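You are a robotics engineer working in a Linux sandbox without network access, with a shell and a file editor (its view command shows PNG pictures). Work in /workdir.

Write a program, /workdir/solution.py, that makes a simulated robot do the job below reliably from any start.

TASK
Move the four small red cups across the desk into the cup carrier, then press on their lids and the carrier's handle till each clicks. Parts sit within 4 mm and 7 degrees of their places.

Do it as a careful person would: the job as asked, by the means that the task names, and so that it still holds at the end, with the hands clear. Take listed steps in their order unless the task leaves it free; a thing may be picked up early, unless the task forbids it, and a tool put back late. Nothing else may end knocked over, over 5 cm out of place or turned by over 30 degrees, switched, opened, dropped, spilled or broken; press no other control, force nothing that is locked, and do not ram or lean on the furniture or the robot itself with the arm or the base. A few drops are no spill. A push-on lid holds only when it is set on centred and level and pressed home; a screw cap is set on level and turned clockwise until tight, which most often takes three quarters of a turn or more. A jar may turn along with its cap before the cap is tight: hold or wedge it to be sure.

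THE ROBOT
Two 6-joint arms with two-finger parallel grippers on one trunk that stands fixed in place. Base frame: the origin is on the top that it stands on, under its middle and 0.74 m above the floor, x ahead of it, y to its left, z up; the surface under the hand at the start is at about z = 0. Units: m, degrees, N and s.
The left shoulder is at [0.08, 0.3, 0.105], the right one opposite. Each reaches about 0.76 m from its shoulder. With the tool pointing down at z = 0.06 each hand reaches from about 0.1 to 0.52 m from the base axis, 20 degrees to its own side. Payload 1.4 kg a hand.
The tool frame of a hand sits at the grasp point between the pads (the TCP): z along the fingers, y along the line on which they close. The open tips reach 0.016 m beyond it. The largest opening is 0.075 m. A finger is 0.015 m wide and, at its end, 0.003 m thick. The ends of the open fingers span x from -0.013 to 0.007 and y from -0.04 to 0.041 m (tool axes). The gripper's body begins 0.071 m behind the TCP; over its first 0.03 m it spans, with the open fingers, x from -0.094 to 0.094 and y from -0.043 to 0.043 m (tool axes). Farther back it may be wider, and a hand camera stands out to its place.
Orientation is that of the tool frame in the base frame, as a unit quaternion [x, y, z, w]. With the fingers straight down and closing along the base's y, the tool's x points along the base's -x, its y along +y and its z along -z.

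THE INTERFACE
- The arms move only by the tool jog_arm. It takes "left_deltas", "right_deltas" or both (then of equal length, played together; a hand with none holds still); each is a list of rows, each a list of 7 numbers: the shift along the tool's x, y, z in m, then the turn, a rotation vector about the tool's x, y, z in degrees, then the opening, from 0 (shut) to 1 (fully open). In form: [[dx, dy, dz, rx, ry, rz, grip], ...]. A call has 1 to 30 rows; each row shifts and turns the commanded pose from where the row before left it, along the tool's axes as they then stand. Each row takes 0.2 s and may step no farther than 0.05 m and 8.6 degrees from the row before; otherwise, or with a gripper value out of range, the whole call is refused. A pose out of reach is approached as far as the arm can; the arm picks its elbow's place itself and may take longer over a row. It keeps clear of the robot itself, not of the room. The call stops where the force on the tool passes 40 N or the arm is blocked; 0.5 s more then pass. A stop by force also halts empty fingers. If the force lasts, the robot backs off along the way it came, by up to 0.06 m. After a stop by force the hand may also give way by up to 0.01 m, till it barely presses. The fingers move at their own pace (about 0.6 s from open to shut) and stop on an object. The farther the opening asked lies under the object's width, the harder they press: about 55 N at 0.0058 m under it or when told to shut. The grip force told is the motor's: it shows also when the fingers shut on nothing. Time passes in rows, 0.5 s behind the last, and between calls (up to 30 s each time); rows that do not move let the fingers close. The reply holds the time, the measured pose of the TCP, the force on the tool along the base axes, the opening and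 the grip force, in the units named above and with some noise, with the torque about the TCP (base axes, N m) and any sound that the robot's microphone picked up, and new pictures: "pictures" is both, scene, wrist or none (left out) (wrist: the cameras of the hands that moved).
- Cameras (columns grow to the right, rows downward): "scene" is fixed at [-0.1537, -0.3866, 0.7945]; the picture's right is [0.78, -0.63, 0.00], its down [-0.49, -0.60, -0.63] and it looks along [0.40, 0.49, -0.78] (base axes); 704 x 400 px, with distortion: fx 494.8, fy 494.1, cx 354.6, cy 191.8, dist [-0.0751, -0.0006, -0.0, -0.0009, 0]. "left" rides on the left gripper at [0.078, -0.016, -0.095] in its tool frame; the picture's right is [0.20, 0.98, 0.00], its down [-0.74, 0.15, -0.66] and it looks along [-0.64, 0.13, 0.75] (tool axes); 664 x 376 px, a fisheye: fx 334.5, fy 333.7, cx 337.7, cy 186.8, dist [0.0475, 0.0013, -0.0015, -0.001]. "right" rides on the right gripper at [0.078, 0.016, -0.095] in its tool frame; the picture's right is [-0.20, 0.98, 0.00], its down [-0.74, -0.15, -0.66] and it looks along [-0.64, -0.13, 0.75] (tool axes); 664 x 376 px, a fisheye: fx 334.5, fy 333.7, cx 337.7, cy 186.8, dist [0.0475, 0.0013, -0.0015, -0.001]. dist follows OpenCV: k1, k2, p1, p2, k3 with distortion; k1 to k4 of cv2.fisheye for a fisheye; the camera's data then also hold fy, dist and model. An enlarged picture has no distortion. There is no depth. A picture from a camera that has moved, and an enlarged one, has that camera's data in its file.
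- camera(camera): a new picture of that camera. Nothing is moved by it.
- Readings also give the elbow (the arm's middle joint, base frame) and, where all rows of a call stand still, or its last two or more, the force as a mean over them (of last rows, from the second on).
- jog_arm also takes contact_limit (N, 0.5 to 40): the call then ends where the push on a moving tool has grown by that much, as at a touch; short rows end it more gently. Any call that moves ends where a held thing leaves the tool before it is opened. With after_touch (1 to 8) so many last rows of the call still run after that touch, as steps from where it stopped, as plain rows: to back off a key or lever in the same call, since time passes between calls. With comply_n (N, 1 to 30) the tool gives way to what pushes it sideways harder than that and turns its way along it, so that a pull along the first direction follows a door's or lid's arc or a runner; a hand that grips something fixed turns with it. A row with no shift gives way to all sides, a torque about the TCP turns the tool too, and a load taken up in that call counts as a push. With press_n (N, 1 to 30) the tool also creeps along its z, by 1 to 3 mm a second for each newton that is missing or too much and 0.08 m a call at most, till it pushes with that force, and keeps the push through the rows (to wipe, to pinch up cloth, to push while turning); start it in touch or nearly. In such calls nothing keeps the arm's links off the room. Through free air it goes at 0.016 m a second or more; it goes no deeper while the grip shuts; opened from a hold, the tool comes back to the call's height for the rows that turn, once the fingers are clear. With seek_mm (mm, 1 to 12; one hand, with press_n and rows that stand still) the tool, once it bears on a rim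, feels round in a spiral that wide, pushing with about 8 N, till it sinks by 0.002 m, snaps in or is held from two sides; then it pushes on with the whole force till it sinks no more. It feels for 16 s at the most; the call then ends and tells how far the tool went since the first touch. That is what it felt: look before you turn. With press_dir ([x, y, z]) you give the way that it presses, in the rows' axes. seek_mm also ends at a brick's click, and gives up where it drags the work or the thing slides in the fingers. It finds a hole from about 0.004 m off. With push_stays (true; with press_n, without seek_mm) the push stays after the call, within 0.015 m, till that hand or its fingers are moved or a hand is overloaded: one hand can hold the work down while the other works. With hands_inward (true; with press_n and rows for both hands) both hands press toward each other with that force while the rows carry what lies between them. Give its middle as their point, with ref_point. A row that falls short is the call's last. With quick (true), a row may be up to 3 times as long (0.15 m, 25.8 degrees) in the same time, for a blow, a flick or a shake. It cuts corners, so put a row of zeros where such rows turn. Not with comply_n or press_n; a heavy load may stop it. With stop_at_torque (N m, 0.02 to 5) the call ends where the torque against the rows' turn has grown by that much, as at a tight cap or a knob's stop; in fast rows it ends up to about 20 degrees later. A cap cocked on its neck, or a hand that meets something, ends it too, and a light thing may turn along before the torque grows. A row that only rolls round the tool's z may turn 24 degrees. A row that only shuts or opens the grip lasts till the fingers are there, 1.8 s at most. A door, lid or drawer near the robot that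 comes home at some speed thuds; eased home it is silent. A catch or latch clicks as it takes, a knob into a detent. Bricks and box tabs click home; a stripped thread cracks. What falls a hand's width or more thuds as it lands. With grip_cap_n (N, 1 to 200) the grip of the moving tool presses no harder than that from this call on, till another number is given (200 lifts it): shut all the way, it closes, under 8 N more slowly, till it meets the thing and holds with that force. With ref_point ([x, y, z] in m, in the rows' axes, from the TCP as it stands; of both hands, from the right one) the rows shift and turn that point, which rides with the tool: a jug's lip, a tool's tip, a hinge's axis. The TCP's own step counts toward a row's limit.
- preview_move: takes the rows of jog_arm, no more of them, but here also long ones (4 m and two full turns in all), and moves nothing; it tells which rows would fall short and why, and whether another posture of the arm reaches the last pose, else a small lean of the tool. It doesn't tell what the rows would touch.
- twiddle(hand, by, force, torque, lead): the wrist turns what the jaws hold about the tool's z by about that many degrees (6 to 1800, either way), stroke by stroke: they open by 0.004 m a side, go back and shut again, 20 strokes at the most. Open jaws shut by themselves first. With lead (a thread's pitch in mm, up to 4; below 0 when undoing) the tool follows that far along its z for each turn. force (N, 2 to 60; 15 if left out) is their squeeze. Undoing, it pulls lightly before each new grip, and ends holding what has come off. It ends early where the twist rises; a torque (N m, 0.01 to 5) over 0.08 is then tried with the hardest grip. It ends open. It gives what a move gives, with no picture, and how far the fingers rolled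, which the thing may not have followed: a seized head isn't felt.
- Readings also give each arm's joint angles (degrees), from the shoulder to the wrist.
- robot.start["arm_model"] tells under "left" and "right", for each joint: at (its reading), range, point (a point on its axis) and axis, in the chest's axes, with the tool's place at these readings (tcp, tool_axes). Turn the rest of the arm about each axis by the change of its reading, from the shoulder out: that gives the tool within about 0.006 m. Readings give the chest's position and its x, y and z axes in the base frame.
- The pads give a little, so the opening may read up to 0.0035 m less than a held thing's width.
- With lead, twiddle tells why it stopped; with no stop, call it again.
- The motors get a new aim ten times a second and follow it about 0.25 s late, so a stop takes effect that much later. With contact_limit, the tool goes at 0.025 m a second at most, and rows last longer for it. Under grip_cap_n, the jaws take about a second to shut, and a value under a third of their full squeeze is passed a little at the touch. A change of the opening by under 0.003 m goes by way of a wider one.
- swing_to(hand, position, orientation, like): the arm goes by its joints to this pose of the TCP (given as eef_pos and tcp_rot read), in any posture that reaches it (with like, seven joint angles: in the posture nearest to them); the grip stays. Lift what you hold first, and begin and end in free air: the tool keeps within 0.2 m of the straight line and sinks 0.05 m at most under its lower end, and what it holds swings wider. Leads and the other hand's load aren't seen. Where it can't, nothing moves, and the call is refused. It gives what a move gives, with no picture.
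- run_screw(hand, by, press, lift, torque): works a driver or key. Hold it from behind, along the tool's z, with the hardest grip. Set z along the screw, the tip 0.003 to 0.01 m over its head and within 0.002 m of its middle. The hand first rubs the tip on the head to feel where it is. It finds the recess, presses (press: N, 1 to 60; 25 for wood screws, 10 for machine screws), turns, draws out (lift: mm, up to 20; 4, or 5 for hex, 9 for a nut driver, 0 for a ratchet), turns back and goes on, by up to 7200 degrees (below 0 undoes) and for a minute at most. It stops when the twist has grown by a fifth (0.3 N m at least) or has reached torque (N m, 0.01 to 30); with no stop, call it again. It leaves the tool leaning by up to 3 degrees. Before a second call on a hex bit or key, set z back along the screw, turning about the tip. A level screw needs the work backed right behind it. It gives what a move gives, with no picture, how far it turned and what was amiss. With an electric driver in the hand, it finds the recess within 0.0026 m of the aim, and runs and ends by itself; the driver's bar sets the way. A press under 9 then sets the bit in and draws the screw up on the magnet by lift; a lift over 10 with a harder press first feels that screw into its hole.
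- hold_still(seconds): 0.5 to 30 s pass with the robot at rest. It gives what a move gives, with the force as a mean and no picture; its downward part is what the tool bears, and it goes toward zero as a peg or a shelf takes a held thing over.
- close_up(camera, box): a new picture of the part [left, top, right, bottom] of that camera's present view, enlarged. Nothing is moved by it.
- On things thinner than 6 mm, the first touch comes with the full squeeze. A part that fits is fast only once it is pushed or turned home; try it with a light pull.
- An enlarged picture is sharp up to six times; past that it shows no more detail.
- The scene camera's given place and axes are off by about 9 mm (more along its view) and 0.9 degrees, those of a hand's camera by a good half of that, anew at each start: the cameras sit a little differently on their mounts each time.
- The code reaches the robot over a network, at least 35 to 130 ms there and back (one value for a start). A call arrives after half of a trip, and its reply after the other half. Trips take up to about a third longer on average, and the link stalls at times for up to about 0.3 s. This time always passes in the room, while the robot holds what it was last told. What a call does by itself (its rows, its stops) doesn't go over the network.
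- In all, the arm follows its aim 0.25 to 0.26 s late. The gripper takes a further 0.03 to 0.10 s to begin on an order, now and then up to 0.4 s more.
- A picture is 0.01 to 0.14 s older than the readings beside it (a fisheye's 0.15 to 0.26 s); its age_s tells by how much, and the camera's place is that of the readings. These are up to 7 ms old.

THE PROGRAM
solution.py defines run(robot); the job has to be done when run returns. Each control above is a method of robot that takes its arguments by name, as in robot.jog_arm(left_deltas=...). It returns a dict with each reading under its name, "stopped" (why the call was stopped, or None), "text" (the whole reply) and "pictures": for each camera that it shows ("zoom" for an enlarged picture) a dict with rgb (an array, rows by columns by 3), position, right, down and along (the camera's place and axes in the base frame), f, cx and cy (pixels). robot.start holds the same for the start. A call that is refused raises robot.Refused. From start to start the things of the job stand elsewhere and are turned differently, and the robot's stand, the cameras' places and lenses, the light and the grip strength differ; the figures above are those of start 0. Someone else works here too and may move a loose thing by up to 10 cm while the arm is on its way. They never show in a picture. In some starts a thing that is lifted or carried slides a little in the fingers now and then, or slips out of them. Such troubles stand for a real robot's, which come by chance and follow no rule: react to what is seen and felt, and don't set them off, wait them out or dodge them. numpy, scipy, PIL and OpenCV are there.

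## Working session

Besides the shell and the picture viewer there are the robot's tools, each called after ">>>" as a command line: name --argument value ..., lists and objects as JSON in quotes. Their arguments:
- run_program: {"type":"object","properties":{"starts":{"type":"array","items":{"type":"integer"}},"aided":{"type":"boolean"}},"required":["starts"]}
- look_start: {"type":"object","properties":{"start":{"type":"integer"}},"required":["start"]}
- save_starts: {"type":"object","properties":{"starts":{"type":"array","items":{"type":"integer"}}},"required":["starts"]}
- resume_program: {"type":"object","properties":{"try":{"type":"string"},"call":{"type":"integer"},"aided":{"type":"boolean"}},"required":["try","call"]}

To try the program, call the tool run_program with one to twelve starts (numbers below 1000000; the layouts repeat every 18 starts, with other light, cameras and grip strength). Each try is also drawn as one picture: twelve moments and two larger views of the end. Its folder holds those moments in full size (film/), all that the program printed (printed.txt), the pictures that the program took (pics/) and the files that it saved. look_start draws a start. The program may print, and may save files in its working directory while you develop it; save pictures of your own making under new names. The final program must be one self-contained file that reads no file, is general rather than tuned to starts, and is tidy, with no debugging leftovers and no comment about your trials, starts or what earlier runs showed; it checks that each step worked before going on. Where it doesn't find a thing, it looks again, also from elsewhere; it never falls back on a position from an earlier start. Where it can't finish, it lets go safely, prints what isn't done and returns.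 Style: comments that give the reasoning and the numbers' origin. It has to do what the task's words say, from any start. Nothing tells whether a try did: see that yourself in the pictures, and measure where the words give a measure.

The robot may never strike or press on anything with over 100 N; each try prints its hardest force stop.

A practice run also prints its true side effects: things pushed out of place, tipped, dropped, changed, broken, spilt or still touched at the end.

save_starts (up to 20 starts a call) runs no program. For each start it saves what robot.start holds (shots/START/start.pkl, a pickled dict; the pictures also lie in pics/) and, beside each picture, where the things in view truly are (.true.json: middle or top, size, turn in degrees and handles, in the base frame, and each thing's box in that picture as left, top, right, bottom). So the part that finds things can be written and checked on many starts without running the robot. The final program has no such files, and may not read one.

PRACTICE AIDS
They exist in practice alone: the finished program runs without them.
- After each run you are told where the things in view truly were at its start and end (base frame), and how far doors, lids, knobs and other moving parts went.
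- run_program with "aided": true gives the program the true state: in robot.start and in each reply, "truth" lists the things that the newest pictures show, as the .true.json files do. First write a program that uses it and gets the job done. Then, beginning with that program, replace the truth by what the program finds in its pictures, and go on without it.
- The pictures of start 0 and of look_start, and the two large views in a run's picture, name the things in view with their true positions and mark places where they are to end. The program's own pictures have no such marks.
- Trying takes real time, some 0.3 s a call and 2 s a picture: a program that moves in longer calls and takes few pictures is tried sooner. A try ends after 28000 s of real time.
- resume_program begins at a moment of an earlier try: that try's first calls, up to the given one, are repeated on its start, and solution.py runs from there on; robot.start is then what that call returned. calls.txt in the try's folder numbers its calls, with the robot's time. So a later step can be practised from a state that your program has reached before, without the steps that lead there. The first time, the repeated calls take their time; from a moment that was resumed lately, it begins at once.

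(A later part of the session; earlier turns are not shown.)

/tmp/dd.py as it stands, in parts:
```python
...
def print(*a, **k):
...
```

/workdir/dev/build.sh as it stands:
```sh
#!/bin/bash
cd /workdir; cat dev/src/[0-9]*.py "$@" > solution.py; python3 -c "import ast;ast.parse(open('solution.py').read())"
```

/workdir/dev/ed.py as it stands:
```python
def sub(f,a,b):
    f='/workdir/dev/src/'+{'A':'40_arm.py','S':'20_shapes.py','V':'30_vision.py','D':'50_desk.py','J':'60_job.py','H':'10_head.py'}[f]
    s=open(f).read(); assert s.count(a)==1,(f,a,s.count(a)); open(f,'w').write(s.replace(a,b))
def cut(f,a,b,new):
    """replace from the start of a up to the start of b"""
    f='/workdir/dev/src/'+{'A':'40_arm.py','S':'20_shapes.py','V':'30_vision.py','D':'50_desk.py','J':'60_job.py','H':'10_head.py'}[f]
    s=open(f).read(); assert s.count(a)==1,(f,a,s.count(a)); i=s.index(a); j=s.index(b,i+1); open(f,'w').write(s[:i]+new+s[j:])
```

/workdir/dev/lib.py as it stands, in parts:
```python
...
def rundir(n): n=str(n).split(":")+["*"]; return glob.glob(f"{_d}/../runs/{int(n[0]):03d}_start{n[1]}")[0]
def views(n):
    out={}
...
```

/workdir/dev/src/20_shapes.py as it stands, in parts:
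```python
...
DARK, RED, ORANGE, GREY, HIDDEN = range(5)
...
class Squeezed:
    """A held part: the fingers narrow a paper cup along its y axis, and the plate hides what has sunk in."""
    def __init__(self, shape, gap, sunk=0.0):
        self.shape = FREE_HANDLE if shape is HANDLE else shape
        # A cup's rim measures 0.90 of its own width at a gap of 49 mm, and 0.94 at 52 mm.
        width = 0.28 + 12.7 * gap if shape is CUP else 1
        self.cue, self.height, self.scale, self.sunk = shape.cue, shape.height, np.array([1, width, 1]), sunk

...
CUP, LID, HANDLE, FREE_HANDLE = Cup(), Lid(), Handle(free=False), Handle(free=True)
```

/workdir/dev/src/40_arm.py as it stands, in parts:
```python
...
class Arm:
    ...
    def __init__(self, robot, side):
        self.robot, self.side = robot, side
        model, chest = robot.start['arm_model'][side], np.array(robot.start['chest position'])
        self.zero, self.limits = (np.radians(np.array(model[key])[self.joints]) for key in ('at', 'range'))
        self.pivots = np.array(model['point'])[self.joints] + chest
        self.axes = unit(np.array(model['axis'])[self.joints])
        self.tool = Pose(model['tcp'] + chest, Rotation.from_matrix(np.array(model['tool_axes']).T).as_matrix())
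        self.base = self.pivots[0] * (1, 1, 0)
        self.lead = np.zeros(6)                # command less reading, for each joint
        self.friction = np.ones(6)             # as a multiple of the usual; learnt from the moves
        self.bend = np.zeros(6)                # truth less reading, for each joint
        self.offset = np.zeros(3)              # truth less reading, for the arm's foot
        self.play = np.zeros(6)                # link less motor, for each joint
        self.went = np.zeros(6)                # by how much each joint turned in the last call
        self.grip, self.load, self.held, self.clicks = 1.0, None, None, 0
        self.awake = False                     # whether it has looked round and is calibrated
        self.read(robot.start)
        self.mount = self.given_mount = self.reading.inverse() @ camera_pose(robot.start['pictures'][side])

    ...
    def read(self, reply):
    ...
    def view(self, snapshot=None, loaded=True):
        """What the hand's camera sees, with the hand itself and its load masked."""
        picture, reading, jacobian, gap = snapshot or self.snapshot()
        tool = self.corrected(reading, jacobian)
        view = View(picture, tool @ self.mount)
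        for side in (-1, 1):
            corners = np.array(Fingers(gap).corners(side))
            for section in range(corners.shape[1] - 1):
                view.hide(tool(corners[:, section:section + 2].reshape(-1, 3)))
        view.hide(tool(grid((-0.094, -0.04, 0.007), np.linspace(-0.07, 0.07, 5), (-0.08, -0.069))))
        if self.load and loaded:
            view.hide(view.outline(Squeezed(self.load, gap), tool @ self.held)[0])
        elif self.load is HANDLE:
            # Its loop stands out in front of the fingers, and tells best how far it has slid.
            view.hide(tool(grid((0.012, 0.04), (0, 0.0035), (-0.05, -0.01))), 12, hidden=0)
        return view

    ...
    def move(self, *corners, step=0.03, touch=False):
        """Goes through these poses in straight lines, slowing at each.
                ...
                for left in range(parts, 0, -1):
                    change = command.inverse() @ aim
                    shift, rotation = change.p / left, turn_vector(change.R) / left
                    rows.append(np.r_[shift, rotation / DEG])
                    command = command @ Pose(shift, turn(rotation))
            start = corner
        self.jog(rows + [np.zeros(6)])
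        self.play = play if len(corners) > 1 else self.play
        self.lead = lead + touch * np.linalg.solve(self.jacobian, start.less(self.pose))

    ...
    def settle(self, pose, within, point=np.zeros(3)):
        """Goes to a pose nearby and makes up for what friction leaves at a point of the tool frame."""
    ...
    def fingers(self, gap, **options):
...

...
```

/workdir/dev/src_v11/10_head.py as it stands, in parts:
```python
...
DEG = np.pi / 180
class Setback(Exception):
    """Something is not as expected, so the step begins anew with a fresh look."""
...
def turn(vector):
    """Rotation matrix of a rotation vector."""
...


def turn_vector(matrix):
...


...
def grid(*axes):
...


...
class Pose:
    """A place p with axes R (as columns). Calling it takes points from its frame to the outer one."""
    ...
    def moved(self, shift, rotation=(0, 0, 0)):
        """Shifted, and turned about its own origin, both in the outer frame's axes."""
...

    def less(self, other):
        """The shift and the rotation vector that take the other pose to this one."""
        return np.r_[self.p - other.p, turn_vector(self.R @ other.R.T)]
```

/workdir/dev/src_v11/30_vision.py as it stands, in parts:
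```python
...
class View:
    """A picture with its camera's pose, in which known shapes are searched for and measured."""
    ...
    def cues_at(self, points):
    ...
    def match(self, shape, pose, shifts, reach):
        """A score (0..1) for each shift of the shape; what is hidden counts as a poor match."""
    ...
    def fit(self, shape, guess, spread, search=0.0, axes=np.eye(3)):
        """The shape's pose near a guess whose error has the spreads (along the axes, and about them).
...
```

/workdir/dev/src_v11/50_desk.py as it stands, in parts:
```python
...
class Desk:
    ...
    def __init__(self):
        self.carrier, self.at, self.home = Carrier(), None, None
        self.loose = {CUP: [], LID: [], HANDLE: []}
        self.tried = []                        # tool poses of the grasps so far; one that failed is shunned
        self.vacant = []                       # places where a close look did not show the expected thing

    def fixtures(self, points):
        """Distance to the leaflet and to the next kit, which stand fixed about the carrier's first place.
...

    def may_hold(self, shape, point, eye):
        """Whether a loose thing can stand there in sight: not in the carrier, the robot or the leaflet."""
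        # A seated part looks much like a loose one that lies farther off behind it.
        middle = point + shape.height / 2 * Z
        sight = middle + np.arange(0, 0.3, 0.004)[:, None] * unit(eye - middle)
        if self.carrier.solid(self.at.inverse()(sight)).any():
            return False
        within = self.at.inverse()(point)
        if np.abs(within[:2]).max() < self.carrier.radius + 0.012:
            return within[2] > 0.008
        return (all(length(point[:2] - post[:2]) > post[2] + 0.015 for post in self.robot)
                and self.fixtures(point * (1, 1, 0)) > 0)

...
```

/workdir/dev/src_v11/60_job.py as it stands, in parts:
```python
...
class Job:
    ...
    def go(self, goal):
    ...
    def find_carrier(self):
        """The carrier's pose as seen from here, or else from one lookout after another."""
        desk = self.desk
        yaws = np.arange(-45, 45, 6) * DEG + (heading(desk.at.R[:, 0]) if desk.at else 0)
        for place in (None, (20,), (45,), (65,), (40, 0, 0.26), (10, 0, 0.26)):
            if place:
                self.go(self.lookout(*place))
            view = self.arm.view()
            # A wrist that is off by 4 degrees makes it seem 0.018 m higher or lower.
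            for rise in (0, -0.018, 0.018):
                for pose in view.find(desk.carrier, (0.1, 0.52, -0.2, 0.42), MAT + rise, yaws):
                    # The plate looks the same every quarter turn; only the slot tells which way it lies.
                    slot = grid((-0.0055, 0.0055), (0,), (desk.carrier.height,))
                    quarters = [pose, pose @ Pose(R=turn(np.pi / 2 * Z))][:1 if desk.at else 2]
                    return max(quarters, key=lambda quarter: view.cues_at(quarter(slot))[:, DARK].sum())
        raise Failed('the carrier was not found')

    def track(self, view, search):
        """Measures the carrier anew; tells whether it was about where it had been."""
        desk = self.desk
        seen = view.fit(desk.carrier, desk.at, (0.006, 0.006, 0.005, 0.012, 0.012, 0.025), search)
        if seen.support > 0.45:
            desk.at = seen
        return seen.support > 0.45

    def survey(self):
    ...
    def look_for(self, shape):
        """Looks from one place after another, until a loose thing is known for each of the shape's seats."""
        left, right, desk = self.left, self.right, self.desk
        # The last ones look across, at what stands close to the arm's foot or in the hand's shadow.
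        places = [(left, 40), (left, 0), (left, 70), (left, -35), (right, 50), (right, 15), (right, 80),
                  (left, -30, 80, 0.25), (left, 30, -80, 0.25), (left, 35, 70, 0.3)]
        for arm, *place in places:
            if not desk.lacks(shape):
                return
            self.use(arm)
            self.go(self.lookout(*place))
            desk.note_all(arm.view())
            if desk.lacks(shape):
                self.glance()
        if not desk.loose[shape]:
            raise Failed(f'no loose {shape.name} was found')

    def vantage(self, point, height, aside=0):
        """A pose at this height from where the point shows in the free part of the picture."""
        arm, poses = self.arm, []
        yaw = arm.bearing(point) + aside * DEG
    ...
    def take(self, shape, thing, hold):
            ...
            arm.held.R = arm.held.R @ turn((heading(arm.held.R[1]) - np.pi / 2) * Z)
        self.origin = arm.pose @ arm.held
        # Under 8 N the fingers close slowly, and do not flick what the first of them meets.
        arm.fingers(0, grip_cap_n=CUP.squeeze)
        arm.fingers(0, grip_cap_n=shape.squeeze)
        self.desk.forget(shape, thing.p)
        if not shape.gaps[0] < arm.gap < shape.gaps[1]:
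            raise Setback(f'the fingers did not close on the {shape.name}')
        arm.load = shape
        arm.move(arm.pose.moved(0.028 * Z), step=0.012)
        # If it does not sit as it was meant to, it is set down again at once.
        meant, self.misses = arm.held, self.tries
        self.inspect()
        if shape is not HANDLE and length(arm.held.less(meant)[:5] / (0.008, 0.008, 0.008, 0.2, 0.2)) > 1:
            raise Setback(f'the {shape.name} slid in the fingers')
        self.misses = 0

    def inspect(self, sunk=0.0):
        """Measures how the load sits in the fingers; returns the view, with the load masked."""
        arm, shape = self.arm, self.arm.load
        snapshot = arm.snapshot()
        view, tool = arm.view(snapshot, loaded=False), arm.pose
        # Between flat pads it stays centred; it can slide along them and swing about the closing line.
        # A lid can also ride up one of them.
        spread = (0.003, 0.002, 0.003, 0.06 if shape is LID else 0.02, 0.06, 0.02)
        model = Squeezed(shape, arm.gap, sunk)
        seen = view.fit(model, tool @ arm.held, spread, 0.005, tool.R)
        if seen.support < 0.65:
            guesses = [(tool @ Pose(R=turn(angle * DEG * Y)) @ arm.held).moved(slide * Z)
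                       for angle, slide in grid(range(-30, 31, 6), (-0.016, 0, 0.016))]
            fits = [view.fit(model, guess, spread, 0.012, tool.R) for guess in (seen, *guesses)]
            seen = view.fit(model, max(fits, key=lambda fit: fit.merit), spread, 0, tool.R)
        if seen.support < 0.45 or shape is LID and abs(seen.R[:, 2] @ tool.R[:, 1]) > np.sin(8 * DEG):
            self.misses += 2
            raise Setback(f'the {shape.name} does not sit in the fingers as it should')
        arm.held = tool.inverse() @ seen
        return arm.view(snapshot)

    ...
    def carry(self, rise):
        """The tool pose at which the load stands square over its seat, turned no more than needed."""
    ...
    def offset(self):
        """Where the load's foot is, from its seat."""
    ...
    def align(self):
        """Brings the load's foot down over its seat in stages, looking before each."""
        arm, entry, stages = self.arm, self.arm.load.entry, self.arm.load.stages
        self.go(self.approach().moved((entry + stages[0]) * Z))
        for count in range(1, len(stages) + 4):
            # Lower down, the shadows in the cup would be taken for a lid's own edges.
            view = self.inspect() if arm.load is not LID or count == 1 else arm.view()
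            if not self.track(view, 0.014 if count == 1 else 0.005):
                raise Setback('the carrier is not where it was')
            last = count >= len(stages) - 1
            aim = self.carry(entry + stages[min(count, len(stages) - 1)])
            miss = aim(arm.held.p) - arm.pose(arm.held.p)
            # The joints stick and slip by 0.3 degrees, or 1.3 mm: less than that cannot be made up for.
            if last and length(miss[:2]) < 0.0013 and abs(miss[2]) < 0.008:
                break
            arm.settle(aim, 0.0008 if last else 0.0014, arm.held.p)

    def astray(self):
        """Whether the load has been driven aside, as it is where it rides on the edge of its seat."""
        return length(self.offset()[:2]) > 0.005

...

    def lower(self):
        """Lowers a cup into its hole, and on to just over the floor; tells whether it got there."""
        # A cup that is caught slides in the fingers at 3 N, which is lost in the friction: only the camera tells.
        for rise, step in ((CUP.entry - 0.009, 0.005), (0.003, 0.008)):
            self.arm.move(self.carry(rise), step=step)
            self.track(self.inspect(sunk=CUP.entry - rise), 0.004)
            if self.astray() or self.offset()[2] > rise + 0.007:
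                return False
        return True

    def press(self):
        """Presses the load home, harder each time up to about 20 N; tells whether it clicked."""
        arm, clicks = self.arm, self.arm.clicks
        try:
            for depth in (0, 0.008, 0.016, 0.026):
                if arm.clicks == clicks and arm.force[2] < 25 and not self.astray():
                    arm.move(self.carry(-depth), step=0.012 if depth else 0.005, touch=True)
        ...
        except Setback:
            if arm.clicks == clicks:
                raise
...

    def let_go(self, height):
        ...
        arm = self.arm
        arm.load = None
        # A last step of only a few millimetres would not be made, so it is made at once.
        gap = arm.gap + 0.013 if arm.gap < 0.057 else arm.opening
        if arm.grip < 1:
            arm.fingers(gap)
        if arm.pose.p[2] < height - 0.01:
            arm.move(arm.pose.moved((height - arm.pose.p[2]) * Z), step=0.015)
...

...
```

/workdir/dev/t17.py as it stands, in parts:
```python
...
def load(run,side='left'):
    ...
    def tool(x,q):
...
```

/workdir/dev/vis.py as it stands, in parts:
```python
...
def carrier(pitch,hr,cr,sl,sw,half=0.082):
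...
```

```bash
cd /workdir/dev; cat > t46.py <<'E'
from lib import *
import re
for s in (1142,1052,1055,1060,1044,1124):
    log=open(rundir(f'40:{s}')+'/log.txt').read()
    tr={int(m[1]):m[2] for m in re.finditer(r'v(\d+) (track<\w+|wake<use) carrier',log)}
    out=[]
    for d in pickle.load(open(rundir(f'40:{s}')+'/views.pkl','rb')):
        F=[f for f in d['fits'] if f[0]=='Carrier']
        if not F or d['n'] not in tr: continue
        v=View(dict(d['pic'],rgb=cv2.imdecode(d['jpg'],1)),Pose(d['p'],d['R'])); v.cues[...,HIDDEN]=np.unpackbits(d['hidden'])[:v.rgb[...,0].size].reshape(v.rgb.shape[:2])
        at=Pose(F[-1][1],F[-1][2]); c=v.cues_at(at(0.0055*np.array([X,-X,Y,-Y])+0.037*Z))
        out.append('-' if c[:,HIDDEN].any() else '%.1f'%(c[:,DARK]@(1,1,-1,-1)))
    print(s,' '.join(out))
E
python3 t46.py; python3 - <<'E'
import re,glob,collections,numpy as np
# seen of the first fit of each inspect, by shape
S=collections.defaultdict(list)
for f in sorted(glob.glob('/workdir/runs/0[34]*/log.txt')):
    last=None; rows={}
    for l in open(f):
        m=re.match(r'\s+v(\d+) inspect<(\w+) held([\d.]+) .* sup ([\d.]+)/([\d.]+) seen ([\d.]+)',l)
        if m: rows[m[1]]=(m[2],float(m[3]),float(m[4]),float(m[6]))
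    for w,width,sup,seen in rows.values(): S[(w,width<1)].append(seen)
for k,v in S.items(): print(k,len(v),np.percentile(v,[0,0.5,2,10,50]).round(2))
E
```

```text
1142 - -3.5 -4.7 - -3.7 - - - - - - - -3.6 -3.7 -3.5 -3.5 -3.5 -3.4 -4.0 -3.7 -3.3 -3.4 -3.6 - - - - -0.0 -3.0 -1.7 -2.9 - -4.5 -2.6 - 0.0 - - - - -0.2 -0.1 - 0.0 - - - 0.0 -2.8 -2.9 - -2.8 -2.9 -2.5 - -2.7 -3.0 -2.8 - - -2.7 -2.9 -2.6 - - -2.8 -2.7 - - -2.8 -3.1 -2.8 - -2.6 -2.9 -2.7 - - - -2.9 -2.6 - - -3.0 -2.7 - -2.6 -2.9 -2.7 - -2.7 -3.0 -2.7 - - - -2.8 -2.6 - - -3.0 -2.8 - -2.6 -2.8 -2.6 - - -2.4 -3.0 -2.7 - - -2.7 -2.9 -2.7 - - -2.7 -2.7 - -2.6 -2.9 -2.7 - -2.6 -3.0 -2.8 -
1052 - 2.8 3.5 - 2.6 - - - - - - - 3.2 3.7 3.7 3.6 3.5 3.4 3.5 3.4 3.4 3.6 3.3 3.5 - - - - 0.0 3.4 4.2 4.4 3.2 0.0 4.4 2.4 -0.0 -0.1 - - - -0.0 -0.0 - 0.0 - - - - - 3.8 - 0.4 0.2 -1.0
1055 1.8 3.5 4.2 1.8 2.5 - - - - - - - 3.8 3.6 3.8 3.5 3.8 3.8 3.5 3.4 3.5 3.3 3.5 3.0 3.6 3.4 3.1 3.2 3.2 3.2 3.5 3.2 3.1 3.2 - - - - - - 3.8 - - - - - - 3.6 3.8 3.1 -0.0 2.0 0.3 0.1
1060 3.5 3.5 3.7 3.6 3.3 - - - - - - - - - - - - 3.3 3.3 3.3 3.1 2.9 3.1 2.8 2.9 3.0 2.7 2.6 - - - 2.7 - 2.3 - - - 0.0 3.1 0.0 - - - 2.9 2.9 3.0 - - - - - - - -0.7
1044 - 3.6 5.5 - 3.7 - - - - - - 3.8 3.7 3.5 3.4 3.3 3.4 3.6 3.6 3.3 3.1 3.4 - - - - -0.0 - 3.2 2.6 - -0.1 - - - -0.0 2.8 1.8 2.7 3.2 4.8 3.1 - - -0.1 - 3.3 - - - - - 0.1 -0.6
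1124 - 3.4 4.4 - 3.8 - - - - - - 3.7 3.6 3.8 3.8 3.5 3.6 3.5 4.1 3.4 3.5 3.5 3.5 - - - - -0.0 3.4 4.7 3.4 - - - - 0.0 - - - - - - - - - 2.0 2.0 1.8 - - - - - - 0.3
('take', True) 151 [0.64 0.64 0.64 0.66 0.67]
('align', True) 428 [0.17 0.19 0.47 0.65 0.67]
('lower', True) 306 [0.02 0.03 0.49 0.51 0.56]
('take', False) 185 [0.56 0.56 0.58 0.62 0.75]
('align', False) 363 [0.54 0.54 0.54 0.54 0.66]
('put_back', True) 2 [0.2 0.2 0.2 0.2 0.2]
('put_back', False) 1 [0.55 0.55 0.55 0.55 0.55]
```

```bash
cd /workdir/dev; python3 - <<'E'
from ed import *
# slot direction
sub('D','''        self.vacant = []                       # places where a close look did not show the expected thing
''','''        self.vacant = []                       # places where a close look did not show the expected thing
        self.slot_votes = 0.0                  # their sum over all pictures; below 0, the slot lies crosswise
''')
sub('D','''    def may_hold(self''','''    def slot_vote(self, view, at):
        """How much darker the plate's middle is along x than along y: only the slot tells them apart."""
        cues = view.cues_at(at(0.0055 * np.array([X, -X, Y, -Y]) + self.carrier.height * Z))
        return 0.0 if cues[:, HIDDEN].any() else cues[:, DARK] @ (1, 1, -1, -1)

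    def may_hold(self''')
sub('J','''                    # The plate looks the same every quarter turn; only the slot tells which way it lies.
                    slot = grid((-0.0055, 0.0055), (0,), (desk.carrier.height,))
                    quarters = [pose, pose @ Pose(R=turn(np.pi / 2 * Z))][:1 if desk.at else 2]
                    return max(quarters, key=lambda quarter: view.cues_at(quarter(slot))[:, DARK].sum())
''','''                    return pose if desk.at or desk.slot_vote(view, pose) > 0 else pose @ QUARTER
''')
sub('J','''            desk.at = seen
        return''','''            desk.at = seen
            desk.slot_votes += desk.slot_vote(view, seen)
        return''')
sub('J','''        if not desk.loose[shape]:
            self.look_for(shape)
        arm, thing''','''        if not desk.loose[shape]:
            self.look_for(shape)
        # A finger may have hidden the slot at first. With all other seats filled, turning the frame mixes up none.
        if shape is HANDLE and desk.slot_votes < 0:
            desk.at, desk.slot_votes = desk.at @ QUARTER, -desk.slot_votes
        arm, thing''')
sub('H','''        return np.r_[self.p - other.p, turn_vector(self.R @ other.R.T)]
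''','''        return np.r_[self.p - other.p, turn_vector(self.R @ other.R.T)]


QUARTER = Pose(R=turn(np.pi / 2 * Z))
''')
# the cup that rides up
sub('A','''        self.awake = False ''','''        self.pinch = None                      # the gap at which the load was taken
        self.awake = False ''')
sub('A','Squeezed(self.load, gap)','Squeezed(self.load, self.pinch)')
sub('J','''        arm.load = shape
''','''        arm.load, arm.pinch = shape, arm.gap
''')
sub('J','Squeezed(shape, arm.gap, sunk)','Squeezed(shape, arm.pinch, sunk)')
sub('S','''        # A cup's rim measures 0.90 of its own width at a gap of 49 mm, and 0.94 at 52 mm.
''','''        # A cup's rim measures 0.90 of its own width when taken at a gap of 49 mm, and 0.94 at 52 mm.
        # It stays so if the cup rides up and the pads close in on its wall.
''')
sub('J','''            seen = view.fit(model, max(fits, key=lambda fit: fit.merit), spread, 0, tool.R)
        if seen.support < 0.45 or shape is LID and abs(seen.R[:, 2] @ tool.R[:, 1]) > np.sin(8 * DEG):
''','''            # The fingers hide half of it; a guess that hides much more than that fits too easily.
            seen = view.fit(model, max(fits, key=lambda fit: fit.merit * min(fit.seen, 0.4)), spread, 0, tool.R)
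        askew = shape is LID and abs(seen.R[:, 2] @ tool.R[:, 1]) > np.sin(8 * DEG)
        if seen.support < 0.45 or seen.seen < 0.25 or askew:
''')
sub('J','''            arm.settle(aim, 0.0008 if last else 0.0014, arm.held.p)
''','''            arm.settle(aim, 0.0008 if last else 0.0014, arm.held.p)
            if arm.touching:
                self.misses += 1
                raise Setback(f'the {arm.load.name} or the hand met something over the seat')
''')
cut('J','    def lower(self):','    def press(self):','''    def lower(self):
        """Lowers a cup into its hole, and on to just over the floor; tells whether the hole has it."""
        plate = self.desk.at(self.desk.carrier.height * Z)[2]
        # A cup that is caught slides in the fingers at 3 N, which is lost in the friction: only the camera tells.
        # Once it is 0.012 m in, it cannot but settle when it is let go.
        for rise, depth, step in ((CUP.entry - 0.009, 0.002, 0.005), (0.003, 0.012, 0.008)):
            aim = self.carry(rise)
            # If it has ridden up in the fingers, their tips must stop short of the plate.
            short = max(plate + 0.006 - aim(0.016 * Z)[2], 0)
            self.arm.move(aim.moved(short * Z), step=step)
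            self.track(self.inspect(sunk=CUP.entry - rise - short), 0.004)
            if self.astray() or self.offset()[2] > CUP.entry - depth:
                return False
        return True

''')
sub('J','''        arm.load = None
        # A last step of only a few millimetres would not be made, so it is made at once.
        gap = arm.gap + 0.013 if arm.gap < 0.057 else arm.opening
        if arm.grip < 1:
            arm.fingers(gap)
''','''        gap, arm.load = max(arm.gap, arm.pinch if arm.load else 0), None
        if arm.grip < 1:
            # A last step of only a few millimetres would not be made, so it is made at once.
            arm.fingers(gap + 0.013 if gap < 0.057 else arm.opening)
''')
sub('A','''        self.lead = lead + touch * np.linalg.solve''','''        self.lead = lead + (touch or self.touching) * np.linalg.solve''')
E
grep -n 'pinch' src/*.py | cut -c1-140; ./build.sh dev/debug.py
```

```text
src/40_arm.py:27:        self.pinch = None                      # the gap at which the load was taken
src/40_arm.py:119:            view.hide(view.outline(Squeezed(self.load, self.pinch), tool @ self.held)[0])
src/50_desk.py:134:            hold = pinch(shape, yaw, pitch * DEG)
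src/50_desk.py:151:                poses.append(Pose(place) @ pinch(shape, arm.bearing(place), pitch - 2 * DEG))
src/50_desk.py:170:def pinch(shape, yaw, pitch):
src/60_job.py:293:        arm.load, arm.pinch = shape, arm.gap
src/60_job.py:310:        model = Squeezed(shape, arm.pinch, sunk)
src/60_job.py:417:        gap, arm.load = max(arm.gap, arm.pinch if arm.load else 0), None
```

```bash
cd /workdir/dev; sed -i 's/self\.pinch = None                      #/self.width = None                      #/; s/self\.pinch/self.width/' src/40_arm.py; sed -i 's/arm\.pinch/arm.width/g' src/60_job.py; grep -n 'width' src/40_arm.py src/60_job.py | cut -c1-140; ./build.sh dev/debug.py; awk 'length>120' src/*.py
```

```text
src/40_arm.py:27:        self.width = None                      # the gap at which the load was taken
src/40_arm.py:119:            view.hide(view.outline(Squeezed(self.load, self.width), tool @ self.held)[0])
src/60_job.py:293:        arm.load, arm.width = shape, arm.gap
src/60_job.py:310:        model = Squeezed(shape, arm.width, sunk)
src/60_job.py:330:        # Should the pictures mislead, later tries feel round the seat by about the width of its chamfer.
src/60_job.py:417:        gap, arm.load = max(arm.gap, arm.width if arm.load else 0), None
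```

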